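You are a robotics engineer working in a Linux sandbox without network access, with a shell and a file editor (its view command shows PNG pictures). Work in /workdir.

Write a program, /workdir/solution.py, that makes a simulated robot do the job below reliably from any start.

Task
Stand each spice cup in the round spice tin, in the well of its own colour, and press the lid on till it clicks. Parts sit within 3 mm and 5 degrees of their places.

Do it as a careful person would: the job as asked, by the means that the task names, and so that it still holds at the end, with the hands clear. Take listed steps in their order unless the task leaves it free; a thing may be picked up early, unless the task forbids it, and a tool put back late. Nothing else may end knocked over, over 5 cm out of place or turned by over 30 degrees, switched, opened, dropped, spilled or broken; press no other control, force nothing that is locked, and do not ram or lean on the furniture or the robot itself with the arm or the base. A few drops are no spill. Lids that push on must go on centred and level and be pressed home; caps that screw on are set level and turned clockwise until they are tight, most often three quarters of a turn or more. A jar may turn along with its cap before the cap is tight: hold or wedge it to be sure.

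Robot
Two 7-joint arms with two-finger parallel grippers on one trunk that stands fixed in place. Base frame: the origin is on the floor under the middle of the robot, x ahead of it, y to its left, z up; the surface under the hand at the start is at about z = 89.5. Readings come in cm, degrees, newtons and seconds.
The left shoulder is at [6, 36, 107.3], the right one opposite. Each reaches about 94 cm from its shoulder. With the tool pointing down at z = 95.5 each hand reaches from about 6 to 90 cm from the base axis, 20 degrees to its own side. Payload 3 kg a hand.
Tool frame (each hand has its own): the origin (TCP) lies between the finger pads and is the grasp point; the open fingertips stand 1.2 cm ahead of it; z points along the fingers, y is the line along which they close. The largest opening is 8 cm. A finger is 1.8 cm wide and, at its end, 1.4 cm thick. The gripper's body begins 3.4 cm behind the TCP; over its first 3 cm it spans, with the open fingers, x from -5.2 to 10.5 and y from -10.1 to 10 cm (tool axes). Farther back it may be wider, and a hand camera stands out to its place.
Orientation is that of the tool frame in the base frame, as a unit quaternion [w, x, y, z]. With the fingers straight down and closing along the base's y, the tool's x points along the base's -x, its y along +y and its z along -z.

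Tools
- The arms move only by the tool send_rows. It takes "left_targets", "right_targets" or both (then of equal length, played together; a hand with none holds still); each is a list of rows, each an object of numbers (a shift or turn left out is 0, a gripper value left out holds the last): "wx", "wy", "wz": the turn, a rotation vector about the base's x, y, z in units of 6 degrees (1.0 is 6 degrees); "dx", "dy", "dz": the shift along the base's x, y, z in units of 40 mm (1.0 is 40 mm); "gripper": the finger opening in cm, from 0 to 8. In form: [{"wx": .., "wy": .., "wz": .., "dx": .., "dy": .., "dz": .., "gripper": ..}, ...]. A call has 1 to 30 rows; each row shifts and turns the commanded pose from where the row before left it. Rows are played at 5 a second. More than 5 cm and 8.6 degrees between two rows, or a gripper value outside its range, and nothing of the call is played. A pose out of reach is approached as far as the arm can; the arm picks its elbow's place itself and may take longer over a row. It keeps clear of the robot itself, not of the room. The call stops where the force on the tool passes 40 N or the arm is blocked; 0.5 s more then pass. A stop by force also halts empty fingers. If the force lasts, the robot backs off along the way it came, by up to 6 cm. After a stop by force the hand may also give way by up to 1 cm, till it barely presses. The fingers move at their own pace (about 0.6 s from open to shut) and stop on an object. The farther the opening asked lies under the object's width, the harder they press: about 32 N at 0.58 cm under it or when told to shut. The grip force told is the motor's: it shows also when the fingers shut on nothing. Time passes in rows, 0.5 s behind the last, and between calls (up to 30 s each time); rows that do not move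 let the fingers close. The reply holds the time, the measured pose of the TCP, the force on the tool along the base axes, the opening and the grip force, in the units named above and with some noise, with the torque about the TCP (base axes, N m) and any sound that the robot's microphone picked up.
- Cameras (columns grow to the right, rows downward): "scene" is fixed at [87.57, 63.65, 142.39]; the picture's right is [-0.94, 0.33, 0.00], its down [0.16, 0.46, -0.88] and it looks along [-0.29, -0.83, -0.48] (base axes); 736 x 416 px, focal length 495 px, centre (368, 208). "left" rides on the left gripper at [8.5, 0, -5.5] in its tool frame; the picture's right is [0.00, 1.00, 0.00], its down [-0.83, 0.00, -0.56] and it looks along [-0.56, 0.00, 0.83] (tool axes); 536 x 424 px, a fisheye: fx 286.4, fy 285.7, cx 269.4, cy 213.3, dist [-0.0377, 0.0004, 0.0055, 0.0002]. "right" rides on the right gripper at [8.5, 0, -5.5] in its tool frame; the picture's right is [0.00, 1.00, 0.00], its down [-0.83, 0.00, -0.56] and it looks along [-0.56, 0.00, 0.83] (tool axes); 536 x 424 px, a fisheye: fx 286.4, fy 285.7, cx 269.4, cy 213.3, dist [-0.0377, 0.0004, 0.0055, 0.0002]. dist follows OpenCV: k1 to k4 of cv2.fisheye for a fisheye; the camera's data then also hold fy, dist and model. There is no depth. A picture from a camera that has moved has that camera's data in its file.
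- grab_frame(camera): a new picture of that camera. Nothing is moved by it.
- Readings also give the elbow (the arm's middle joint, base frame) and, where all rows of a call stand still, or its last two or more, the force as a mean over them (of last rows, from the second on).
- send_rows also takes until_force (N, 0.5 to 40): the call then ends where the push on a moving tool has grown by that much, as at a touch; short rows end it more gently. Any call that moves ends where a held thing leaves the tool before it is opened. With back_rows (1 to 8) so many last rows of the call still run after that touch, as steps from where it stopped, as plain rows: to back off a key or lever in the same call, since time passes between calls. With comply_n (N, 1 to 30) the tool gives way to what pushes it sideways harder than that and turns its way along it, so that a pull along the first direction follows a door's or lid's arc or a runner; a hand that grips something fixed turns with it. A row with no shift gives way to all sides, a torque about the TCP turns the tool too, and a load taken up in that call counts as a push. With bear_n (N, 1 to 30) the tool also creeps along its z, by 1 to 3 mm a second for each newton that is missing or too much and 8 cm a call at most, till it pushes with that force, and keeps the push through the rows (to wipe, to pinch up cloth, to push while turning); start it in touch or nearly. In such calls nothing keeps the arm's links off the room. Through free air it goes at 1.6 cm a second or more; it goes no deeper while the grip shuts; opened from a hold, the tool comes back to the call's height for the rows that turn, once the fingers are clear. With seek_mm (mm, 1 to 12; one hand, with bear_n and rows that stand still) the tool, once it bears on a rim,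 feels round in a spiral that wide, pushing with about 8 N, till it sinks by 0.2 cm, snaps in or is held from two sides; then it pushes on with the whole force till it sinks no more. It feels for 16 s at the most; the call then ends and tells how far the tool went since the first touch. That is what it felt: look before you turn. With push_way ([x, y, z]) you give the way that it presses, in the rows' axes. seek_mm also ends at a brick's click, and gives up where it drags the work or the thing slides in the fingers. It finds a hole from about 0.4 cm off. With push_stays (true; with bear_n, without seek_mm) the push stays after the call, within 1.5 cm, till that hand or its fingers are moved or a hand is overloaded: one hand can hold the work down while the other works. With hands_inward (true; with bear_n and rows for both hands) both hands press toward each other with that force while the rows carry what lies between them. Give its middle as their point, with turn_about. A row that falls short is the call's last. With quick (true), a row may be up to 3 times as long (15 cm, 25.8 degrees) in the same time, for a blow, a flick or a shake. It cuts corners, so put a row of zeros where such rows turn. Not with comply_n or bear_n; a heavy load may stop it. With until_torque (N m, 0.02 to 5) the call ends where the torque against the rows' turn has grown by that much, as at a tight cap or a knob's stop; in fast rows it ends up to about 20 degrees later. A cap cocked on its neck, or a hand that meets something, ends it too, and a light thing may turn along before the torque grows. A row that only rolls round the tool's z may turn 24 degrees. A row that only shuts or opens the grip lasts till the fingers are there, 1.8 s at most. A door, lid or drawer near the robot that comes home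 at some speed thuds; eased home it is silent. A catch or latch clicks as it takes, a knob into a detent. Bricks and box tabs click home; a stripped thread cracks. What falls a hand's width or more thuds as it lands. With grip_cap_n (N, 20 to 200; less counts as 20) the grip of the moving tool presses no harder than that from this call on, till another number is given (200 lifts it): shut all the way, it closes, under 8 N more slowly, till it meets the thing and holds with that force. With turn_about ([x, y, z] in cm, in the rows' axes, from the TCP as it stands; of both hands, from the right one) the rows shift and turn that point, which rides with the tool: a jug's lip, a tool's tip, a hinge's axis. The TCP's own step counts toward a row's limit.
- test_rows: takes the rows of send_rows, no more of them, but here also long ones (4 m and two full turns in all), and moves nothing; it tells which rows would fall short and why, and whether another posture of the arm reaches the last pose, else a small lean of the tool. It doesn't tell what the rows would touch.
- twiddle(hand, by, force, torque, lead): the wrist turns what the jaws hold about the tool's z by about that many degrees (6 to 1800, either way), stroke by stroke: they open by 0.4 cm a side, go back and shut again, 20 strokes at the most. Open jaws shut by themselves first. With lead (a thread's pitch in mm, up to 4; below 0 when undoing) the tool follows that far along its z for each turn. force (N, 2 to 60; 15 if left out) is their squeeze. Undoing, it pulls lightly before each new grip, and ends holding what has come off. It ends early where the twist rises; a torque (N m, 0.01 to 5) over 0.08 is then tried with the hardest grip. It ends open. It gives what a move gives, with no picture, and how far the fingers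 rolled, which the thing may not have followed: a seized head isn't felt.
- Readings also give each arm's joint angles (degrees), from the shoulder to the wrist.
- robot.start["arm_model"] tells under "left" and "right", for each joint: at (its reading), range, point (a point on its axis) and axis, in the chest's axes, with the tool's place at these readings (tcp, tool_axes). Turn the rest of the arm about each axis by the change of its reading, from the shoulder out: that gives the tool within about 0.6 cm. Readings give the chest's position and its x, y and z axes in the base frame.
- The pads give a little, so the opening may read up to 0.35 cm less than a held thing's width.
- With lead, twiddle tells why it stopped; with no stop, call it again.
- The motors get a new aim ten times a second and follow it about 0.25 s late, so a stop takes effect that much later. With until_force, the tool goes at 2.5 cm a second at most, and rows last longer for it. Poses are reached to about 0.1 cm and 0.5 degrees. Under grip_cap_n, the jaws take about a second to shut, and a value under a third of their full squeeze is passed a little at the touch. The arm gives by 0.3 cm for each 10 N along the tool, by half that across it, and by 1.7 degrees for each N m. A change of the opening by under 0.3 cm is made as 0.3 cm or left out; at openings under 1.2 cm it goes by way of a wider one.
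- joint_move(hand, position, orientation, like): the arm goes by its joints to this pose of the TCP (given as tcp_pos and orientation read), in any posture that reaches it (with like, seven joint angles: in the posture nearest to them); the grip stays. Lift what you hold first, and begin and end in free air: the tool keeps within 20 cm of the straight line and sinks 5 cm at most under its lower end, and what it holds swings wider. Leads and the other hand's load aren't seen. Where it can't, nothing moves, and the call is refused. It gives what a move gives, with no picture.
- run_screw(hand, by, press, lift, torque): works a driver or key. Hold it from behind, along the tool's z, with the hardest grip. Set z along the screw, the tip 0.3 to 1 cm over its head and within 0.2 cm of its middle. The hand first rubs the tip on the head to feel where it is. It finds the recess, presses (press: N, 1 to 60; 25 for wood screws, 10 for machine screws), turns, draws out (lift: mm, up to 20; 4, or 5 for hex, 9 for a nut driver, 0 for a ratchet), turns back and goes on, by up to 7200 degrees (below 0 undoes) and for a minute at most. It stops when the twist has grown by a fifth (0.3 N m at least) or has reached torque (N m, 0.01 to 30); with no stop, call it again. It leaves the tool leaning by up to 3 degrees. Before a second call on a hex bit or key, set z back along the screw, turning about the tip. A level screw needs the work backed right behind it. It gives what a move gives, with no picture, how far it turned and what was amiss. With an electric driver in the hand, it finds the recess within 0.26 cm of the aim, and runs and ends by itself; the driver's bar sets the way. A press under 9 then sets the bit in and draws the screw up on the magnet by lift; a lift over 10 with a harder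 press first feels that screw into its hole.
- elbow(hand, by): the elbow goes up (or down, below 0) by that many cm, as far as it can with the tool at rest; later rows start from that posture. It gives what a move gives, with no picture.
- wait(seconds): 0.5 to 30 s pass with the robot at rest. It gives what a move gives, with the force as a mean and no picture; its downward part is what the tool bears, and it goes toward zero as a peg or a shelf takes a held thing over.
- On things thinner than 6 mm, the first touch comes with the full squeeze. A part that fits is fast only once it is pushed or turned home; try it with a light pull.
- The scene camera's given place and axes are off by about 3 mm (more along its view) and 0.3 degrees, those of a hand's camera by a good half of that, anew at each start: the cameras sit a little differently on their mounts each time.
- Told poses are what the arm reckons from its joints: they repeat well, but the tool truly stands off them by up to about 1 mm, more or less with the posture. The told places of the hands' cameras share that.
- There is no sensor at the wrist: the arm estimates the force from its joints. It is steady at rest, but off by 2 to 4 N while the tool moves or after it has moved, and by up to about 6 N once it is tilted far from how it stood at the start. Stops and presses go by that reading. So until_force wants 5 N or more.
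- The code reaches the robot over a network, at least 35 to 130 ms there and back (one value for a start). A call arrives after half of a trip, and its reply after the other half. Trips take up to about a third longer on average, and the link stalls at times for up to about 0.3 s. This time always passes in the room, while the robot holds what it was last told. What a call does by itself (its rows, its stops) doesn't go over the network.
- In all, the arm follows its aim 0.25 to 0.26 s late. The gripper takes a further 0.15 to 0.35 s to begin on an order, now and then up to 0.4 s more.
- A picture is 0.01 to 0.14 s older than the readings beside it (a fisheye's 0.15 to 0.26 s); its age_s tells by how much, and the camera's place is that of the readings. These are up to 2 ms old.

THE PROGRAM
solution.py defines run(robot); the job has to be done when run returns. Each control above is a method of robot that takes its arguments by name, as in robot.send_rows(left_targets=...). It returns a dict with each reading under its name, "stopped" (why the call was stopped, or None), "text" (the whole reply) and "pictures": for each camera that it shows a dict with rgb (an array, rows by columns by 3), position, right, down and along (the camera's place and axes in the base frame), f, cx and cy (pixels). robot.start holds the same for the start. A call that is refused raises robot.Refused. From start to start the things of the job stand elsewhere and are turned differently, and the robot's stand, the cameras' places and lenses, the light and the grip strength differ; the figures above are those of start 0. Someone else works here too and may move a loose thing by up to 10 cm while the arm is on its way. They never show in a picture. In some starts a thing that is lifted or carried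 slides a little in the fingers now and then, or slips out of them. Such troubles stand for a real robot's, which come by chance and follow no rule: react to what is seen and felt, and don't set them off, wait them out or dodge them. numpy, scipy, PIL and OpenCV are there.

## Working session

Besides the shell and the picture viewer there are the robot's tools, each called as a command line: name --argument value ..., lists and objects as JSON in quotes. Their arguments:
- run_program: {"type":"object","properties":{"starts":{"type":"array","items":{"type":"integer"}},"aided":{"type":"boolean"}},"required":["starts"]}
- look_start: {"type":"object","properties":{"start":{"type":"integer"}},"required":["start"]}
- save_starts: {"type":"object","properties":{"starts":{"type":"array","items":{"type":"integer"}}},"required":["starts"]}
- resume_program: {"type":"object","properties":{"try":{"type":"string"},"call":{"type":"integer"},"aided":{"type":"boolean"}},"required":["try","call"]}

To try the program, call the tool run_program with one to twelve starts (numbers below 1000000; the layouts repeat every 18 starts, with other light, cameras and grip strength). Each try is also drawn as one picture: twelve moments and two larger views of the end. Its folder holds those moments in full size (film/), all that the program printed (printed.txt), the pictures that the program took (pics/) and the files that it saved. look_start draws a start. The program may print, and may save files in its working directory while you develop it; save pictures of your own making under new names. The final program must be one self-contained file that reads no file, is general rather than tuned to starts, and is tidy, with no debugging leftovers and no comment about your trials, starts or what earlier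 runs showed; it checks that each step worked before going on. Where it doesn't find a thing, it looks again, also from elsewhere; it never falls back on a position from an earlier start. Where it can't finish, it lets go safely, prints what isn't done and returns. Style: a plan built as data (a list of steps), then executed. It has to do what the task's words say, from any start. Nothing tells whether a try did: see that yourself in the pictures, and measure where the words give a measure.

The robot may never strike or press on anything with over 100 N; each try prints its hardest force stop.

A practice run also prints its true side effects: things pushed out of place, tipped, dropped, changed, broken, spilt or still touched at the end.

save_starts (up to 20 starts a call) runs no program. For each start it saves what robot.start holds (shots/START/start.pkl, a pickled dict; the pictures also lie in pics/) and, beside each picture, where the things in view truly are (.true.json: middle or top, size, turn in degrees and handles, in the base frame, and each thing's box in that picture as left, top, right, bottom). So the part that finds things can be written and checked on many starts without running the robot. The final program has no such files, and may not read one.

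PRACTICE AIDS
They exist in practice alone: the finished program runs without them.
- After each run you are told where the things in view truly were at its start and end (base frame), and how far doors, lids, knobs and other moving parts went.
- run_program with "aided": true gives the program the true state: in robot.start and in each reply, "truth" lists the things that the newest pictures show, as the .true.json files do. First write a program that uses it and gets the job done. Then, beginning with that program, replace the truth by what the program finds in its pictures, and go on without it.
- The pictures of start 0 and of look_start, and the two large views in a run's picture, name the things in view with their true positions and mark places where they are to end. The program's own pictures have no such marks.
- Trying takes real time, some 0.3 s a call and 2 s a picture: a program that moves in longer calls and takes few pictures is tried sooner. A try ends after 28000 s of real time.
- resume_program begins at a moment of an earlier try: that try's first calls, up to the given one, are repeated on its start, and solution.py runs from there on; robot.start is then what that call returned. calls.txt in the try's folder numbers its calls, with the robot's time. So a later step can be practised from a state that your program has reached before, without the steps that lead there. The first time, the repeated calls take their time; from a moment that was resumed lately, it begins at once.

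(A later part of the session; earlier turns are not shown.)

```bash
cd /workdir; ls; wc -l src/*; cat src/e_job.py
```

```text
calib.py
case_fits.pkl
cases.pkl
colstat.py
dev.py
dump.py
geo.py
grid.py
held_cases.pkl
mk.py
mkcases.py
mont.py
mont2.py
pics
probe2.py
runs
shots
show.py
showcases.py
solution.py
src
src_v1
src_v2
src_v3
start0
sv_after.txt
sv_before.txt
t_black.py
t_blue.py
t_cases.py
t_cl.py
t_close.py
t_edge.py
t_find.py
t_gam.py
t_held.py
t_held2.py
t_heldstat.py
t_joints.py
t_lying.py
t_miss.py
t_plan.py
t_rescue.py
t_seated.py
t_survey.py
t_sv.py
t_true.py
tail_inject.py
tail_log.py
tail_probe.py
tail_resume.py
tail_stuck.py
tail_survey.py
tail_tip.py
true_fits.pkl
view
zoom.py
  375 src/a_model.py
  468 src/b_vision.py
  133 src/c_arms.py
  279 src/d_room.py
  464 src/e_job.py
 1719 total


# ---------------------------------------------------------------- the job

def lookout(hand, x, y, z, yaw=0):
    return hand, Pose(np.array([x, y, z], float), tool_rot(yaw))


def lookouts_round(spot, preferred):
    """Three places above a spot from which a hand's camera sees it from different sides."""
    hand = min(HANDS, key=lambda hand: apart(spot, SHOULDERS[hand]) - 8 * (hand == preferred))
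    middle, yaw = within(hand, spot, 72), azimuth(spot - SHOULDERS[hand])
    places = middle + np.array([[1, 10, 0], [-9, 0, 0], [1, -10, 0]]) @ turn(yaw * UP).T
    return [lookout(hand, x, y, 111, yaw) for x, y, _ in places]


PARKED = dict(lookout(hand, 46, 46 * side, 116) for hand, side in SIDE.items())
SURVEY = [lookout("left", 77, 28, 112, -70), lookout("left", 64, 12, 114),
          lookout("right", 60, -40, 114), lookout("right", 77, -32, 112, 70), lookout("right", 72, -8, 114)]
SEARCH_SPOTS = [np.array([x, y, BENCH]) for x in (60, 80) for y in (-45, -20, 5, 30)]


def label(name):
    return f"{name} cup" if name in CUPS else name


class Job:
    def __init__(self, robot):
        self.arms, self.room = Arms(robot), Room()
        self.first_views = [self.arms.view(hand, robot.start["pictures"][hand]) for hand in HANDS]
        self.hand = HANDS[0]                       # the hand at work; the other one is parked
        self.held = None                           # what it holds, with the pose in the tool's frame
        self.clicks_before_lid = np.inf            # how many had been heard when the lid was last lifted
        self.closed = False

    # ------------------------------------------------ moving and looking

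    @property
    def tool(self):
        return self.arms.tool(self.hand)

    def above(self, pose):
        return hover(pose, carried(self.held, pose))

    def is_parked(self, hand):
        return np.linalg.norm(self.arms.tool(hand).pos - PARKED[hand].pos) < 2

    def move(self, hand, goal):
        load = self.held if hand == self.hand else None
        try:
            self.arms.go(hand, *self.room.route(hand, self.arms.tool(hand), goal, self.arms.width(hand), load))
        except OutOfReach:
            self.room.shunned.append(goal)
            raise

    def travel(self, hand, goal):
        """Bring a hand to a pose above the things, with the other hand out of its way."""
        other = HANDS[1 - HANDS.index(hand)]
        if not self.is_parked(other):
            self.move(other, PARKED[other])
        if not self.held:
            self.hand = hand
            self.arms.untwist(hand)
        self.move(hand, goal)

    def look(self, hand):
        """A picture from a hand. What the hand holds is measured anew, and then left out of the picture."""
        view = self.arms.look(hand)
        if self.held:
            if hand == self.hand:
                self.check_grip()
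                sighting = fit_held(carried(self.held, self.tool), view)
                print("  held", round(sighting.score, 2), self.tool.local(sighting.thing.knob), sighting.thing.axis * 57.3)  # DEBUG
                if sighting.score > 0.4:
                    self.held = in_hand(sighting.thing, self.tool)
            view.clear = view.clear_of([carried(self.held, self.tool)])
        return view

    def has_grip(self):
        return abs(self.arms.width(self.hand) - self.held.span) < 0.45

    def check_grip(self):
        if not self.has_grip():
            raise Setback(f"the fingers don't hold the {label(self.held.name)}")

    def believe(self, sighting):
        print("  find", sighting.thing and sighting.thing.name, round(sighting.score, 2), sighting.thing and (sighting.thing.pos, round(sighting.thing.tilt)))  # DEBUG
        if sighting.is_sure:
            self.room.place(sighting.thing)
        return sighting.is_sure

    def find(self, name, views):
        """Look for a thing in pictures, first where it was, then on the bench; returns whether it was found."""
        known, others = self.room.things.get(name), self.room.others(name)
        if name == "tin":
            sighting = fit_tin(known, views, others) if known else NOT_SEEN
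            if sighting.score < 0.7:
                anew = find_tin(views, known.ring, known.seated, others) if known else find_tin(views)
                sighting = best_of([sighting, anew])
        else:
            sighting = fit_again(known, views, others) if known else NOT_SEEN
            if not sighting.is_sure:
                sighting = find_standing(name, views, others, known and known.pos)
        return self.believe(sighting)

    def search(self, name):
        """Look for a thing from three sides: first at its last place, then all over the bench."""
        room = self.room
        room.forget(name)
        last = room.things[name].pos if name in room.things else room.last_places.get(name, np.mean(SEARCH_SPOTS, 0))
        spots, visited = sorted([last, *SEARCH_SPOTS], key=partial(apart, last)), []
        while spots:
            visited.append(spots.pop(0))
            views = []
            for hand, pose in lookouts_round(visited[-1], self.hand):
                self.travel(hand, pose)
                views.append(self.look(hand))
            found = self.find("tin", views)
            if name != "tin":
                sighting = room.likeliest(find_anyhow(name, views, room.others(name), room.tin, visited[-1]))
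                thing = sighting.thing
                print("  anyhow", round(sighting.score, 2), thing and (thing.middle, round(thing.tilt)))  # DEBUG
                unsure = sighting.score > 0.35 and not (sighting.is_sure and thing.stands_on_bench)
                if unsure and apart(visited, thing.middle).min() > 7:
                    spots.insert(0, thing.middle)  # it is worth a look from closer by
                    continue
                found = self.believe(sighting)
            if found:
                return
        raise Lost(f"the {label(name)} can't be found")

    def locate(self, name, view):
        """Measure a thing in a picture from close by; returns how far it is from where it was thought to be."""
        before = self.room.things[name]
        if not self.find(name, [view]):
            self.search(name)
            return np.inf
        after = self.room.things[name]
        return np.linalg.norm([after.pos - before.pos, after.knob - before.knob], axis=1).max()

    # ------------------------------------------------ handling

    def open_fingers(self, hand, width):
        if abs(self.arms.width(hand) - width) > 0.3:
            self.arms.grip(hand, width)

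    def approach(self, name):
        """Bring the best hand above a thing until a picture from there agrees; returns the transfer."""
        for _ in range(4):
            transfer = self.room.choose_next_move(self.room.things[name])
            hand, planned, grasp = transfer.hand, transfer.thing, transfer.grasp
            print("  transfer", name, hand, type(planned).__name__, round(transfer.cost, 2), transfer.spot, round(yaw_of(hand, grasp)), "lean", round(lean_of(grasp)), "rel", round(angle_between(planned.axis, -grasp.rot[:, 2])), "gap", self.room.gaps([grasp], transfer.width, name), round(transfer.width, 1))  # DEBUG
            self.open_fingers(hand, transfer.width)
            self.travel(hand, hover(grasp, planned))
            if self.locate(name, self.look(hand)) < 1.0:
                height = planned.pose.local(grasp.pos)[2]
                shift = self.room.things[name].on_axis(height) - planned.on_axis(height)
                return transfer._replace(thing=planned.at(Pose(planned.pos + shift, planned.pose.rot)),
                                         grasp=Pose(grasp.pos + shift, grasp.rot))
            if not planned.stands_on_bench:
                self.room.shunned.append(grasp)    # it may show better from another side
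        raise Setback(f"the {label(name)} isn't where it seemed to be")

    def pick(self, name):
        """Take a thing and lift it; returns the transfer that the grasp was chosen for."""
        transfer = self.approach(name)
        hand, thing, grasp = transfer.hand, transfer.thing, transfer.grasp
        self.room.forget(name)
        if not thing.stands_on_bench:
            self.room.shunned.append(grasp)
        self.arms.feel(hand, lead_in(grasp), grasp)
        if np.linalg.norm(self.tool.pos - grasp.pos) > (0.4 if thing.stands_on_bench else 0.9):
            raise Setback(f"the fingers met something on their way to the {label(name)}")
        self.arms.grip(hand, 0)
        self.held = in_hand(thing, grasp)
        self.check_grip()
        self.arms.go(hand, self.room.choose_lift(hand, grasp, self.held), stride=2)
        self.look(hand)
        return transfer

    def let_go(self):
        """Open the fingers and rise clear."""
        thing = carried(self.held, self.tool)
        self.arms.grip(self.hand, release_width(thing))
        self.room.things[thing.name], self.held = Thing(thing.name, thing.pose), None
        self.arms.go(self.hand, hover(self.tool, thing), stride=2)

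    def put_down(self, near=None):
        """Leave the held thing on the nearest spot that is bare, and where it will stand if there is one."""
        hand, name, near = self.hand, self.held.name, self.tool.pos if near is None else near
        options = [(self.room.choose_laying(hand, self.held, spot, yaw_of(hand, self.tool)), spot)
                   for spot in self.room.free_spots(self.held, near)]
        for choice, spot in sorted(options, key=lambda option: option[0].cost > LYING_COST):
            if choice.pose is None:
                continue
            self.travel(hand, self.above(choice.pose))
            if not looks_bare(self.look(hand), spot, self.held.shape.radius + 0.5):
                continue
            pose = laying(self.held, spot, choice.pose.rot)
            print("  lay", spot, round(choice.cost, 1), round(lean_of(pose)), round(carried(self.held, pose).tilt))  # DEBUG
            self.arms.feel(hand, self.above(pose), pose.raised(-1.2))
            self.check_grip()
            if self.tool.pos[2] < pose.pos[2] + 1.3:
                self.let_go()
                if self.room.things[name].tilt < RIGHTS_ITSELF:
                    self.room.things[name] = standing(name, spot)
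                else:
                    self.room.forget(name)
                return
            self.arms.go(hand, self.above(pose), stride=2)
        raise Setback("there is no room to put it down")

    def recover(self):
        """After a setback: get the hand up and empty. A lid that has clicked would take the tin along."""
        if self.held and self.lid_has_clicked():
            self.let_go()
        if self.held and not self.has_grip():
            self.room.last_places[self.held.name] = self.tool.pos
            self.arms.grip(self.hand, release_width(self.held))
            self.held = None
        if self.tool.pos[2] < BENCH + 15:
            self.arms.go(self.hand, self.tool.raised(BENCH + 16 - self.tool.pos[2]), stride=2)
        self.arms.untwist(self.hand)
        if self.held:
            self.put_down()

    def set_down_here(self):
        """The last resort: lower what the hand holds until it rests on something, and let it go."""
        if self.held:
            name = self.held.name
            self.arms.feel(self.hand, self.tool.raised(BENCH - 0.5 - carried(self.held, self.tool).bottom))
            self.let_go()
            self.room.forget(name)

    # ------------------------------------------------ cups

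    def aim_at_well(self):
        """Hold the cup above its well until a picture of both agrees; returns the tool pose that seats it."""
        hand, name = self.hand, self.held.name
        pose = None
        for _ in range(6):
            if pose is None:
                pose = self.room.choose_placing(hand, self.held, self.room.tin.seat(name), yaw_of(hand, self.tool)).pose
            if pose is None:
                raise Setback("the well can't be reached with this grasp")
            self.travel(hand, self.above(pose))
            self.locate("tin", self.look(hand))
            aim = placing(self.held, self.room.tin.seat(name), pose.rot)
            off, swung = apart(aim.pos, self.tool.pos), turn_between(aim.rot, self.tool.rot)
            if off < 0.6 and swung < 4:
                return aim
            pose = aim if off < 1.5 and swung < 8 else None
        raise Setback("the cup doesn't come to rest above its well")

    def lower_into_well(self):
        """Lower the held cup until it meets the well's floor, or its edge, from which it slides in when let go."""
        for _ in range(3):
            aim = self.aim_at_well()
            self.arms.go(self.hand, self.above(aim).raised(-0.5))
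            if not self.arms.feel(self.hand, aim.raised(1.5)):
                self.arms.feel(self.hand, aim.raised(-0.6), stride=0.3)
            self.check_grip()
            print("  short", self.tool.pos - aim.pos)  # DEBUG
            if self.tool.pos[2] - aim.pos[2] < WELL_TOP - WELL_FLOOR + 0.1:
                return
            self.arms.go(self.hand, self.above(aim), stride=2)
        raise Setback("the cup keeps meeting something above its well")

    def feels_seated(self, name):
        """Touch a cup's or the lid's knob with shut fingers; returns whether it is as low as it should be."""
        tin = self.room.tin
        thing = standing(name, tin.seat(name) + (BENCH - tin.pos[2]) * UP)
        for tilt, hand in product(TILTS[:7], sorted(HANDS, key=lambda hand: hand != self.hand)):
            height = thing.shape.height + 0.65 * np.tan(np.radians(abs(tilt)))     # leaning tips meet the knob's edge
            poses = grasps(thing, tilt, height, FINGERTIP)
            touch = self.room.choose(hand, poses, thing, 0, yaw_of(hand, self.arms.tool(hand))).pose
            if touch:
                self.travel(hand, hover(touch, thing))
                self.arms.grip(hand, 0)
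                self.arms.feel(hand, touch.raised(-0.9))
                error = self.tool.pos[2] - touch.pos[2]
                print("  probe", name, round(error, 2), "tilt", tilt)  # DEBUG
                self.arms.go(hand, hover(touch, thing), stride=2)
                return abs(error) < 0.3
        return False

    def check_seated(self, name, view):
        """Count a cup as seated if a picture shows that clearly, or else if it feels so."""
        self.room.set_seated(name, False)
        if not (looks_seated(name, self.room.tin, view) or self.feels_seated(name)):
            self.room.forget(name)
            raise Setback(f"the {label(name)} isn't down in its well")
        self.room.set_seated(name, True)

    def make_room(self, cup):
        """If a fallen cup is hard to get at, take its neighbour out of the tin; returns whether that was done."""
        neighbour = self.room.in_the_way(cup)
        if not neighbour or self.room.choose_rescue(cup).cost < CRAMPED_COST:
            return False
        self.room.set_seated(neighbour, False)
        self.put_down(self.pick(neighbour).spot)
        return True

    # ------------------------------------------------ the lid

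    def inspect_tin(self, hand, pose):
        """Measure the tin as the hand that is to bring the lid sees it, and check every cup once more."""
        self.open_fingers(hand, open_width(self.room.things["lid"]))
        for _ in range(2):
            self.travel(hand, Pose(self.room.tin.pos + 14 * UP, pose.rot))
            view = self.look(hand)
            if self.locate("tin", view) < 1.0:
                break
        else:
            raise Setback("the tin isn't where it seemed to be")
        for name in CUPS:
            self.check_seated(name, view)

    def press_lid(self, rot):
        """Set the held lid level over the rim and press until it clicks."""
        hand, seat = self.hand, self.room.tin.seat("lid")
        self.travel(hand, self.above(placing(self.held, seat, rot)))
        self.look(hand)
        aim = placing(self.held, seat, rot)
        self.arms.go(hand, self.above(aim))
        self.arms.feel(hand, aim.raised(-0.5), stride=0.3)
        self.look(hand)
        lid = carried(self.held, self.tool)
        print("  lid at", lid.pos - seat, round(lid.tilt, 1), self.tool.pos - aim.pos)  # DEBUG
        if self.room.tin.offset(lid) > 0.7 or lid.tilt > 2.5:
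            raise Setback("the lid doesn't go level over the rim")
        for force in 30, 36:
            self.arms.feel(hand, self.tool.raised(-3.5), force=force, stride=0.15)
            print("  lid", self.tool.pos - aim.pos, self.arms.clicks)  # DEBUG
            if self.lid_has_clicked():
                return
        raise Setback("the lid doesn't click")

    def lid_has_clicked(self):
        return self.arms.clicks > self.clicks_before_lid

    # ------------------------------------------------ the steps

    def survey(self):
        views = list(self.first_views)
        for hand, pose in SURVEY:
            self.travel(hand, pose)
            views.append(self.look(hand))
        if not self.find("tin", views):
            self.search("tin")
        for name in ("lid", *CUPS):
            if not self.find(name, views):
                attempt(f"find the {label(name)}", partial(self.search, name))
        self.room.clutter = Clutter(views, self.room.things.values())

    def seat_cup(self, name):
        """Bring a cup to its well or, where that takes another grasp, first to a better spot."""
        if name not in self.room.things:
            self.search(name)
        cup = self.room.things[name]
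        if self.room.tin.offset(cup) < 0.45 and cup.tilt < 6 and self.feels_seated(name):
            return self.room.set_seated(name, True)
        if not cup.stands_on_bench and self.make_room(cup):
            return self.room.forget(name)
        transfer = self.pick(name)
        if transfer.spot is not None:
            return self.put_down(transfer.spot)
        self.lower_into_well()
        self.let_go()
        view = self.look(self.hand)
        self.locate("tin", view)
        self.check_seated(name, view)

    def close_lid(self):
        """Press the lid on or, where it lies awkwardly, first bring it to a better spot."""
        if "lid" not in self.room.things:
            self.search("lid")
        planned = self.room.choose_next_move(self.room.things["lid"])
        if planned.spot is None:
            self.inspect_tin(planned.hand, planned.placing)
        self.clicks_before_lid = self.arms.clicks
        transfer = self.pick("lid")
        if planned.spot is not None or transfer.spot is not None or transfer.hand != planned.hand:
            return self.put_down(transfer.spot)
        self.press_lid(planned.placing.rot)
        self.let_go()

    def check_lid(self):
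        """Count the tin as closed if a picture shows the lid level and home, or else if it feels so."""
        tin = self.room.tin
        seen = fit_again(standing("lid", tin.seat("lid")), [self.look(self.hand)], [])
        print("  lid seen", round(seen.score, 2), seen.thing.pos - tin.seat("lid"), round(seen.thing.tilt, 1))  # DEBUG
        self.closed = seen.is_sure and tin.offset(seen.thing) < 0.5 and seen.thing.tilt < 2 or self.feels_seated("lid")
        if not self.closed:
            raise Setback("the lid doesn't sit level on the tin")

    def withdraw(self):
        for hand in sorted(HANDS, key=lambda hand: hand != self.hand):
            self.move(hand, PARKED[hand])


# ---------------------------------------------------------------- the plan

class Step(namedtuple("Step", "goal action is_done needs", defaults=[()])):
    def is_open(self):
        return not self.is_done() and all(step.is_done() for step in self.needs)


TRIES, TURNS = 8, 3                                # tries in one turn of a step, and turns


def make_plan(job):
    """Cups near the tin go first, so that the later ones are carried over a bare bench."""
    room = job.room
    order = sorted(CUPS, key=lambda name: apart(room.things[name].pos, room.tin.pos) if name in room.things else np.inf)
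    cups = [Step(f"stand the {name} cup in its well", partial(job.seat_cup, name), partial(room.is_seated, name))
            for name in order]
    lid = Step("press the lid on till it clicks", job.close_lid, job.lid_has_clicked, tuple(cups))
    return [*cups, lid, Step("make sure that the lid is home", job.check_lid, lambda: job.closed, (lid,))]


def attempt(goal, action):
    """Returns what went wrong, if anything did."""
    try:
        action()
    except Exception as setback:                   # whatever it is, the hand has to be got clear
        if not isinstance(setback, Setback): import traceback; print("CRASH", traceback.format_exc())  # DEBUG
        print(f"Trying to {goal}: {setback}.")
        return setback
    return None


def take_turn(job, step):
    """Work at a step, with a recovery after each setback, till it is done or should wait for the others."""
    remedies = [("get the hand clear", job.recover)] * 3 + [("let go", job.set_down_here)]
    for _ in range(TRIES):
        setback = attempt(step.goal, step.action)
        if setback:
            any(attempt(*remedy) is None for remedy in remedies)
        if not step.is_open() or isinstance(setback, Lost):
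            return


def execute(job, plan):
    """Give the open steps their turns, in order; returns those that are left undone."""
    turns = Counter()
    while ready := [step for step in plan if step.is_open() and turns[step] < TURNS]:
        step = min(ready, key=lambda step: turns[step])
        turns[step] += 1
        take_turn(job, step)
        if step.is_done():
            print(f"Done: {step.goal}.")
    return [step for step in plan if not step.is_done()]


def run(robot):
    job = Job(robot)
    first = Step("find the tin, its lid and the cups", job.survey, lambda: job.room.clutter is not None)
    last = Step("take the hands away", job.withdraw, lambda: all(map(job.is_parked, HANDS)))
    undone = execute(job, [first])
    plan = make_plan(job)
    undone += plan if undone else execute(job, plan)
    for step in undone + execute(job, [last]):
        print(f"NOT DONE: {step.goal}.")
```

```bash
cd /workdir; cat src/b_vision.py
```

```text
# ---------------------------------------------------------------- pictures

SIGHT = 55                                         # farther off, a cup is too small to be told
BENCH_RGB = np.array([140, 120, 60]) / 255
# Soft ranges (0 below the first value, 1 between the middle two) of hue, saturation and value,
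# in a picture that is balanced so that the bench has BENCH_RGB.
ANY = (-2, -1, 999, 1000)
COLOURS = {
    "red": ((-22, -12, 20, 26), (0.5, 0.7, 2, 3), (0.08, 0.16, 2, 3)),
    "orange": ((17, 23, 36, 41), (0.72, 0.86, 2, 3), (0.18, 0.28, 2, 3)),
    "yellow": ((36, 42, 56, 64), (0.8, 0.9, 2, 3), (0.22, 0.32, 2, 3)),
    "green": ((58, 72, 160, 175), (0.35, 0.55, 2, 3), (0.06, 0.13, 2, 3)),
    "blue": ((180, 195, 240, 252), (0.2, 0.4, 2, 3), (0.08, 0.16, 2, 3)),
    "purple": ((240, 254, 325, 335), (0.2, 0.4, 2, 3), (0.07, 0.14, 2, 3)),
    "white": (ANY, (-2, -1, 0.27, 0.42), (0.2, 0.32, 2, 3)),
    "black": (ANY, ANY, (-2, -1, 0.19, 0.28)),
    "bench": ((32, 38, 56, 64), (0.26, 0.36, 0.86, 0.94), (0.17, 0.25, 2, 3)),
}


def to_hsv(rgb):
    hsv = cv2.cvtColor(rgb.astype(np.float32), cv2.COLOR_RGB2HSV)
    hsv[..., 0] = (hsv[..., 0] + 25) % 360 - 25
    return hsv


def sample(image, uv):
    """Bilinear lookup at pixel positions of any shape; zero outside the picture."""
    flat = uv.reshape(-1, 2).astype(np.float32)
    block = np.pad(flat, ((0, 256 - len(flat) % 256), (0, 0))).reshape(-1, 256, 2)
    values = cv2.remap(image, block, None, cv2.INTER_LINEAR).reshape(-1, *image.shape[2:])
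    return values[:len(flat)].reshape(uv.shape[:-1] + image.shape[2:])


class View:
    """A picture with its camera; for a hand's camera, also the tool's pose and the opening."""

    def __init__(self, picture, tool=None, width=0.0):
        self.picture, self.tool = picture, tool
        self.eye = np.array(picture["position"], float)
        self.axes = np.array([picture["right"], picture["down"], picture["along"]], float)
        self.clear = self._clear_pixels(width)
        rgb = self._balanced(cv2.GaussianBlur(picture["rgb"].astype(np.float32) / 255, (0, 0), 0.7))
        self.hsv = to_hsv(rgb)
        self.tones = rgb ** 0.6                    # brings out the edges of dark things
        self._colours = {}

    def _clear_pixels(self, width):
        """1 where the room shows: not the frame's border, the lens's dark corners or the own hand."""
        clear = np.zeros(self.picture["rgb"].shape[:2], np.float32)
        clear[4:-4, 4:-4] = 1
        if self.tool is not None:
            rows, columns = np.indices(clear.shape)
            clear[np.hypot(columns - self.picture["cx"], rows - self.picture["cy"]) > self.picture["f"]] = 0
            for points, size in ((fingers(width), 0.22), (PALM, 0.65)):
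                points = self.tool.apply(points)
                radii = size * self.picture["f"] / np.linalg.norm(points - self.eye, axis=1)
                for (u, v), radius in zip(self.project(points), radii):
                    cv2.circle(clear, (round(u), round(v)), round(radius), 0, -1)
        return clear

    def _balanced(self, rgb):
        hue, saturation, value = np.moveaxis(to_hsv(rgb), -1, 0)
        bench = (abs(hue - 49) < 17) & (abs(saturation - 0.55) < 0.27) & (value > 0.2) & (self.clear > 0)
        return rgb * (BENCH_RGB / np.median(rgb[bench], axis=0)).astype(np.float32) if bench.any() else rgb

    def project(self, points):
        x, y, z = np.moveaxis((points - self.eye) @ self.axes.T, -1, 0)
        camera = self.picture
        if camera.get("model") == "fisheye":
            r = np.hypot(x, y) + 1e-9
            theta = np.arctan2(r, z)
            scale = theta * np.polyval([*camera["dist"][::-1], 1], np.minimum(theta, 1.5) ** 2) / r
        else:
            scale = 1 / np.maximum(z, 1e-3)
        return np.stack([camera["cx"] + camera["f"] * x * scale,
                         camera["cy"] + camera.get("fy", camera["f"]) * y * scale], -1)

    def colour(self, name):
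        """How well each pixel has this colour, from 0 to 1."""
        if name not in self._colours:
            match = np.prod([np.interp(self.hsv[..., i], limits, (0, 1, 1, 0))
                             for i, limits in enumerate(COLOURS[name])], axis=0)
            if name == "black":
                match *= 1 - np.max([self.colour(other) for other in ("red", "green", "blue", "purple")], axis=0)
            self._colours[name] = match.astype(np.float32)
        return self._colours[name]

    def clear_of(self, things):
        """Like `clear`, but also without the pixels that these things cover."""
        clear = self.clear.copy()
        for thing in things:
            if angle_between(thing.middle - self.eye, self.axes[2]) < 80:
                outline = self.project(thing.shell + 0.4 * unit(thing.shell - thing.middle))
                cv2.fillConvexPoly(clear, cv2.convexHull(outline.astype(np.int32)), 0)
        return clear

    def sees(self, points, things=()):
        seen = (sample(self.clear, self.project(points)) > 0.9) & (np.linalg.norm(points - self.eye, axis=-1) < SIGHT)
        for part in (part for thing in things for part in thing.parts):
            seen[seen] = ~part.hides(points[seen], self.eye)
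        return seen

    def nearest_edges(self, uv, normals, span, brightness):
        """Offset along each normal to the strongest edge within span pixels, and a weight for it."""
        steps = np.arange(-span - 1, span + 1.01, 0.5)
        line = uv[:, None] + normals[:, None] * steps[:, None]
        across = normals[:, None, ::-1] * [1, -1]
        rgb = sum(sample(self.tones, line + k * across) for k in (-1.2, 0, 1.2)) / 3
        red, green, blue = np.moveaxis(rgb[:, 2:] - rgb[:, :-2], -1, 0)
        strength = np.sqrt((brightness[:, None] * (red + green + blue) / 3) ** 2
                           + (red - green) ** 2 / 2 + ((red + green) / 2 - blue) ** 2 / 2)
        before, here, after = strength[:, :-2], strength[:, 1:-1], strength[:, 2:]
        peaks = here * ((here >= before) & (here >= after)) * np.exp(-0.5 * (steps[2:-2] / span) ** 2)
        best = np.arange(len(uv)), peaks.argmax(1)
        bend = np.minimum(before[best] - 2 * here[best] + after[best], -1e-9)
        offsets = steps[2:-2][best[1]] + np.clip(0.25 * (before[best] - after[best]) / bend, -0.3, 0.3)
        return offsets, np.interp(peaks[best], (0.008, 0.03), (0, 1))


# ---------------------------------------------------------------- fitting and finding

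def fit_edges(thing, views, basis, others=(), spans=(4, 3, 2, 1.5)):
    """Lay a thing's edges on those in the pictures. Returns it and the share of edges that agree."""
    start, state, support = thing, np.zeros(6), 0.0
    for span in spans:
        rows = []
        for view in views:
            points, tangents, brightness = thing.edges(view.eye)
            seen = view.sees(points, [thing, *others])
            points, tangents, brightness = points[seen], tangents[seen], brightness[seen]
            uv = view.project(points)
            normals = unit(view.project(points + 0.01 * tangents) - uv)[:, ::-1] * [1, -1]
            slope = np.stack([((view.project(points + step) - uv) * normals).sum(1) * 100
                              for step in np.eye(3) / 100], 1)
            jacobian = np.hstack([slope, np.cross(points - thing.middle, slope)]) @ basis
            rows.append((jacobian, *view.nearest_edges(uv, normals, span, brightness)))
        jacobian, offsets, weights = join(rows)
        if len(offsets) < 12:
            return thing, 0.0
        step = np.zeros(6)
        for scale in (span, span / 2, span / 3, span / 3):
            trust = weights / (1 + ((offsets - jacobian @ step) / scale) ** 2)
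            step = np.linalg.solve(jacobian.T * trust @ jacobian + np.eye(6), jacobian.T * trust @ offsets - state)
        state += step
        thing = start.nudged(basis @ state)
        support = np.mean(weights * (abs(offsets - jacobian @ step) < 1.2))
    return thing, support


def colour_match(name, feet, axes, views, others=()):
    """For many poses of a cup or the lid: how well its colour fills its outline and stops there."""
    shape, colour = SHAPES[name], "white" if name == "lid" else name
    r, z, normal_r, normal_z, area, black, angle = (column[:, None] for column in shape.patches.T)
    around = heading(np.arange(0, 360, 15))
    feet, axes = feet[:, None], axes[:, None]
    total, seen = 0.0, 0.0
    for view in views:
        sight = unit(view.eye - feet - axes * shape.height / 2)
        sideways = unit(np.cross(axes, sight + 1e-6))
        radial = np.cos(angle) * np.cross(sideways, axes) + np.sin(angle) * sideways
        spots = feet + z * axes + r * radial
        facing = ((normal_r * radial + normal_z * axes) * unit(view.eye - spots)).sum(-1)
        weights = area[:, 0] * np.maximum(facing, 0)

        outward = around[:, :1] * sideways + around[:, 1:2] * np.cross(sight, sideways)
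        rise = (outward * axes).sum(-1, keepdims=True)
        corner = shape.hull[(rise * shape.hull[:, 1] + np.sqrt(abs(1 - rise ** 2)) * shape.hull[:, 0]).argmax(-1)]
        band = feet + corner[..., 1:] * axes + corner[..., :1] * unit(outward - rise * axes) + 0.55 * outward

        shown = weights * view.sees(spots.reshape(-1, 3), others).reshape(weights.shape)
        band_shown = view.sees(band.reshape(-1, 3), others).reshape(band.shape[:2])
        uv = view.project(spots)
        paint = sample(view.colour(colour), uv)
        if black.any():
            paint = np.where(black[:, 0], sample(view.colour("black"), uv), paint)
        inside = (shown * paint).sum(1) / (shown.sum(1) + 1e-6)
        outside = (band_shown * sample(view.colour(colour), view.project(band))).sum(1) / (band_shown.sum(1) + 1e-6)
        share = shown.sum(1) / weights.sum(1)
        total, seen = total + share * (inside - 0.8 * outside), seen + share
    return total / np.maximum(seen, 0.4)


def fit_colour(thing, views, basis, rounds=4, count=150):
    """Search round a pose, in ever narrower clouds of tries, for the best colour match."""
    random = np.random.default_rng(0)
    mean, spread = np.zeros(6), np.ones(6)
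    for _ in range(rounds):
        tries = mean + spread * np.vstack([np.zeros(6), random.normal(size=(count, 6))])
        motions = tries @ basis.T
        axes = Rotation.from_rotvec(motions[:, 3:]).apply(thing.axis)
        feet = thing.middle + motions[:, :3] - axes * thing.shape.height / 2
        scores = colour_match(thing.name, feet, axes, views) - 0.004 * (tries ** 2).sum(1)
        best = tries[np.argsort(-scores)[:count // 12]]
        mean, spread = best.mean(0), 0.7 * best.std(0) + 0.25 * spread
    return thing.nudged(basis @ mean)


class Sighting(namedtuple("Sighting", "thing score")):
    @property
    def is_sure(self):
        """A thing that has fallen is partly hidden more often, so less is asked of it."""
        return self.thing is not None and self.score >= (0.52 if self.thing.tilt < 6 else 0.46)


NOT_SEEN = Sighting(None, 0.0)
NEAR = 18                                          # how far round a spot a thing is looked for


def best_of(sightings):
    return max(sightings, key=lambda sighting: sighting.score, default=NOT_SEEN)


def examine(guess, views, play, others, spans=(4, 3, 2, 1.5)):
    """Fit a cup or the lid near a guess; it scores by how well both its edges and its colour agree."""
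    thing, support = fit_edges(guess, views, play, others, spans)
    match = colour_match(thing.name, thing.pos[None], thing.axis[None], views, others)[0]
    return Sighting(thing, np.sqrt(max(match, 0) * support))


def fit_freely(guess, views, others):
    """For a thing that doesn't stand on the bench: neither its height nor its tilt is taken for granted."""
    return examine(guess, views, freedom(0.2, 3), others, (6, 4, 3, 2, 1.5))


STEP = 0.5
GRID = np.stack(np.meshgrid(np.arange(35, 110, STEP), np.arange(-75, 65, STEP), [BENCH], indexing="ij"), -1)[:, :, 0]


@lru_cache(maxsize=32)
def grid_pixels(view, height):
    uv = view.project(GRID + height * UP)
    return uv, view.sees(GRID + height * UP).astype(np.float32)


def ring_kernel(outer, inner=0.0):
    cells = np.arange(-round(outer / STEP), round(outer / STEP) + 1) * STEP
    distance = np.hypot(*np.meshgrid(cells, cells))
    return ((distance <= outer) & (distance >= inner)).astype(np.float32)


def plan_view(views, colour, height, outer, inner=0.0):
    """For each place on the bench: how much of a level disc or ring at this height has the colour."""
    kernel = ring_kernel(outer, inner)
    amount = seen = 0.0
    for view in views:
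        uv, clear = grid_pixels(view, height)
        amount, seen = amount + clear * sample(view.colour(colour), uv), seen + clear
    amount, seen = (cv2.filter2D(a, -1, kernel / kernel.sum()) for a in (amount, seen))
    return amount / np.maximum(seen, 0.5)


def peaks(scores, count, least, places=GRID):
    tops = (scores == ndimage.maximum_filter(scores, 9)) & (scores > least)
    return places[tops][np.argsort(-scores[tops])[:count]]


def find_standing(name, views, others, near=None):
    """Look for a cup or the lid that stands on the bench, anywhere or near a spot."""
    radius = SHAPES[name].radius
    if name == "lid":
        scores = plan_view(views, "white", 1.5, 8.5) * plan_view(views, "black", 3.2, 1.0)
    else:
        scores = plan_view(views, name, 2.6, radius) - 0.7 * plan_view(views, name, 2.6, 5.0, 4.0)
    scores *= np.minimum(plan_view(views, "bench", 0, radius + 3, radius + 0.5) / 0.3, 1)
    if near is not None:
        scores[apart(GRID, near) > NEAR] = 0

    def is_free(place):
        return np.all([apart(place, other.pos) > other.shape.radius + radius - 1.2 for other in others
                       if other.name not in CUPS and other.stands_on_bench], 0)

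    best = NOT_SEEN
    for spot in peaks(scores * is_free(GRID), 16, 0.12):
        sighting = fit_again(standing(name, spot), views, others)
        if is_free(sighting.thing.pos):
            best = best_of([best, sighting])
        if best.score > 0.65:
            break
    return best


def likely_poses(name, views, near, count=60):
    """Poses near a spot, all unlike each other, in which a cup's or the lid's colours fit the pictures."""
    random, heights, lid = np.random.default_rng(0), np.arange(2, 10.0), name == "lid"
    odds = np.array([(plan_view(views, "black", h, 1.0) * plan_view(views, "white", h - 1.8, 5.0, 2.5) if lid
                      else plan_view(views, name, h, 2.3) - 0.5 * plan_view(views, name, h, 5.5, 4.5))
                     * (sum(grid_pixels(view, h)[1] for view in views) > 1.5) for h in heights], float)
    odds = ((np.maximum(odds, 0) * (apart(GRID, near) < NEAR)) ** 2 + 1e-12).ravel()
    cores = random.choice((GRID + heights[:, None, None, None] * UP).reshape(-1, 3), 4000, p=odds / odds.sum())
    axes = unit(random.normal(size=cores.shape) + 4 * lid * UP)
    core = 3.2 if lid else 1.7
    scores = colour_match(name, cores - core * axes, axes, views)
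    best = np.argsort(-scores)[:400]
    cores, axes, scores = cores[best], axes[best], scores[best]
    for spread in np.linspace(0.5, 0.15, 16):
        new_cores = cores + spread * random.normal(size=cores.shape)
        new_axes = unit(axes + (0.1 if lid else 0.3) * spread * random.normal(size=axes.shape))
        new_scores = colour_match(name, new_cores - core * new_axes, new_axes, views)
        better = new_scores > scores
        cores[better], axes[better], scores[better] = new_cores[better], new_axes[better], new_scores[better]
    while count and scores.max() > 0.3:
        k = scores.argmax()
        unlike = np.linalg.norm(cores - cores[k], axis=1) + (9 if lid else 3) * np.linalg.norm(axes - axes[k], axis=1)
        scores[unlike < 1.3] = 0
        count -= 1
        yield Thing(name, Pose(cores[k] - core * axes[k], swing(UP, axes[k])))


def find_fallen(name, views, others, near):
    """Look, in pictures from several sides of a spot, for a cup or the lid that lies in any way and on anything."""
    def weighed(guess, *fitting):
        thing, score = examine(guess, views, *fitting)
        return Sighting(thing, (score - 0.03 - 0.13 * thing.tilt / 180) * rests(thing, others))

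    rough = [weighed(guess, freedom(0.5, 10), (), (8, 5, 3)) for guess in likely_poses(name, views, near)]
    rough.sort(key=lambda sighting: -sighting.score)
    return best_of(weighed(guess, freedom(0.3, 5), others, (5, 3, 2, 1.5)) for guess, _ in rough[:6])


def rests(thing, others):
    """Whether a thing can stay in a pose: not sunk in the bench, afloat in the air or poised on its knob."""
    gaps = [part.distance(thing.shell).min() for other in others for part in other.parts]
    return thing.bottom > BENCH - 1.0 and min(gaps + [thing.bottom - BENCH]) < 1.2 and thing.tilt < 160


def find_anyhow(name, views, others, tin, near):
    """Sightings of a cup or the lid: standing on the bench, fallen near a spot, or in one of the free wells."""
    wells = [tin.seat(well) for well in CUPS if name in CUPS and well not in tin.seated]
    return [find_standing(name, views, others, near), find_fallen(name, views, others, near),
            *(fit_freely(standing(name, well, SunkCup), views, others) for well in wells if apart(well, near) < NEAR)]


def looks_bare(view, spot, radius):
    """False if the picture shows something other than the bench within this radius of a spot."""
    points = GRID[apart(GRID, spot) < radius]
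    covered = view.sees(points) & (sample(view.colour("bench"), view.project(points)) < 0.5)
    return covered.mean() < 0.25


def fit_again(thing, views, others):
    """Measure a cup or the lid close to where it is thought to be."""
    if not thing.stands_on_bench:
        there = fit_freely(thing, views, others)
        beside = best_of(fit_freely(thing.nudged(np.r_[shift, 0, 0, 0]), views, others)
                         for shift in 0.45 * heading(np.arange(0, 360, 60)))
        return beside if beside.score > there.score + 0.05 else there
    upright = standing(thing.name, [*thing.pos[:2], BENCH])
    guesses = upright, fit_colour(upright, views, freedom((0.8, 0.8, 0)))
    joint = best_of(examine(guess, views, freedom((1, 1, 0.03)), others) for guess in guesses)
    if len(views) == 1:
        return joint
    # The cameras' places are a little off, so each picture has its own say; few witnesses count for less.
    shares = np.array([view.sees(joint.thing.shell, others).mean() for view in views])
    scores = [examine(joint.thing, [view], freedom((0.3, 0.3, 0.03)), others).score if share else 0.0
              for view, share in zip(views, shares)]
    return Sighting(joint.thing, shares @ scores / (shares.sum() + 0.4 * (1 - shares.mean())))


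def fit_held(thing, view):
    """Measure how a cup or the lid hangs in the fingers. A slide or swing counts only if it shows clearly."""
    play = freedom((0.15, 0.1, 0.15), (1, 3, 0), view.tool.rot, view.tool.pos - thing.middle)
    guesses = [(thing, 0.15, 0.0), (thing, 1, 0.04), (fit_colour(thing, [view], 4 * play), 4, 0.1)]
    guesses += [(thing.nudged(np.r_[slide * view.tool.rot[:, 2], 0, 0, 0]), 1, 0.1) for slide in (0.55, 1.1)]
    sightings = []
    for guess, size, doubt in guesses:
        fitted, support = fit_edges(guess, [view], size * play, (), (8, 5, 3, 2, 1.5) if size >= 1 else (3, 2, 1.5))
        sightings.append(Sighting(fitted, support - doubt))
    return best_of(sightings)


def looks_seated(name, tin, view):
    """Whether a picture shows clearly that a cup is down in its well, and not caught on the well's edge."""
    seated = standing(name, tin.seat(name), SunkCup)
    guesses = [seated, seated.nudged(np.r_[0.8 * UP, 0, 0, 0])]
    guesses += [seated.nudged(np.r_[0.15 * way + 0.55 * UP, 0.15 * np.cross(way, UP)])
                for way in heading(np.arange(0, 360, 60))]
    play = freedom((0.1, 0.1, 0.15), (2, 2, 0))
    cup, support = best_of(Sighting(*fit_edges(guess, [view], play, [tin])) for guess in guesses)
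    print("  seated?", name, round(support, 2), cup.pos - tin.seat(name), round(cup.tilt, 1))  # DEBUG
    return support > 0.6 and tin.offset(cup) < 0.25 and cup.tilt < 4


def fit_tin(tin, views, others=()):
    return Sighting(*fit_edges(tin, views, freedom((1, 1, 0.3), (0, 0, 4)), others, (8, 5, 3, 2, 1.5)))


def find_tin(views, ring=(), seated=frozenset(), others=()):
    """Look for the tin by its ring of colours. Reads the wells' order if it isn't known yet."""
    maps = {name: plan_view(views, name, WELL_FLOOR + 3.1, SHAPES[name].radius, 1.7) if name in seated
            else plan_view(views, name, WELL_TOP - 0.4, 1.6) for name in CUPS}
    circle = ring_kernel(WELL_RING + 0.3, WELL_RING - 0.3).astype(np.uint8)
    scores = 2 * maps[CENTRE_CUP] + sum(cv2.dilate(maps[name], circle) for name in RING_CUPS)
    count = len(RING_CUPS)
    sightings = []
    for spot in peaks(scores, 2, 3.0):
        cells = ((spot + WELL_RING * heading(np.arange(count * 24) * 15 / count) - GRID[0, 0]) / STEP)[:, 1::-1]
        wells = np.array([sample(maps[name], cells) for name in ring or RING_CUPS]).reshape(count, count, 24)
        options = []
        for phase in range(24):
            orders = ([np.roll(np.arange(count), shift) for shift in range(count)] if ring
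                      else [linear_sum_assignment(wells[..., phase].T, maximize=True)[1]])
            options += [(wells[order, np.arange(count), phase].sum(), phase, order) for order in orders]
        match, phase, order = max(options, key=lambda option: option[0])
        yaw = phase * 15 / count + (order.argmin() * 360 / count if ring else 0)
        tin = Tin("tin", Pose(spot, turn(yaw * UP)), ring or tuple(RING_CUPS[i] for i in order), seated)
        if match > 2.0:
            sightings.append(fit_tin(fit_tin(tin, views, others).thing, views, others))
    return best_of(sightings)


class Clutter:
    """The bench's top and what else stands on it, in cells of 1 cm."""
    PLAN = GRID[::2, ::2]
    CELLS = PLAN[:, :, None] + np.arange(1, 19)[:, None] * UP

    def __init__(self, views, things):
        top = self._bench_top(views, things)
        self.margins = ndimage.distance_transform_edt(top) - ndimage.distance_transform_edt(~top)
        unknown = top & np.all([apart(self.PLAN, thing.pos) > thing.shape.radius + 2 for thing in things], 0)
        pixels = [view.project(self.CELLS) for view in views]
        shown = [sample(view.clear, uv) > 0.9 for view, uv in zip(views, pixels)]
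        solid = np.zeros(self.CELLS.shape[:3], bool)
        for colour in CUPS:
            # A thing fills the cells that have its colour in every view; it counts as an upright prism.
            votes = sum(seen & (sample(cv2.dilate(view.colour(colour), np.ones((3, 3))), uv) > 0.4)
                        for view, seen, uv in zip(views, shown, pixels))
            agreed = votes == sum(shown)
            low = (agreed & (votes >= 3))[..., :9]
            labels, count = ndimage.label(low.any(-1) & unknown, np.ones((3, 3)))
            for outline in (labels == label for label in range(1, count + 1)):
                if low[outline, :4].any(-1).sum() >= 8:
                    areas = agreed[outline].sum(0)
                    ends = (areas < 0.55 * np.maximum.accumulate(areas))
                    solid[outline, :np.append(ends, True).argmax()] = True
        self._fill(solid)

    def _fill(self, solid):
        self.gaps = ndimage.distance_transform_edt(~solid) if solid.any() else np.full(solid.shape, 99.0)

    def _bench_top(self, views, things):
        clear = [view.clear_of(things) for view in views]
        seen = sum(sample(mask, view.project(self.PLAN)) for view, mask in zip(views, clear))
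        bench = sum(sample(mask * view.colour("bench"), view.project(self.PLAN)) for view, mask in zip(views, clear))
        bare = ndimage.binary_opening((bench > 0.8 * seen) & (seen > 2.5), iterations=2)
        for thing in things:
            bare |= apart(self.PLAN, thing.pos) < thing.shape.radius
        top = np.zeros(bare.shape, np.uint8)
        cv2.fillConvexPoly(top, cv2.convexHull(np.argwhere(bare)[:, ::-1].astype(np.int32)), 1)
        return ndimage.binary_erosion(top, iterations=2)

    def distance(self, points):
        cells = np.moveaxis(points - self.CELLS[0, 0, 0], -1, 0)
        return ndimage.map_coordinates(self.gaps, cells, order=1, cval=99) - 0.5

    def inland(self, points):
        """How far points are from the edge of the bench's top; below zero beyond it."""
        cells = np.moveaxis(points - self.PLAN[0, 0], -1, 0)[:2]
        return ndimage.map_coordinates(self.margins, cells, order=1, mode="nearest")

    def rules_out(self, point):
        """Whether a point is inside something else, or well beyond the bench's top."""
        return self.distance(point[None])[0] < 0.5 or self.inland(point[None])[0] < -5

    def give_up(self, thing):
        """What was taken for something else has turned out to be this thing."""
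        self._fill((self.gaps == 0) & (apart(self.CELLS, thing.pos) > thing.shape.radius + 2))
```

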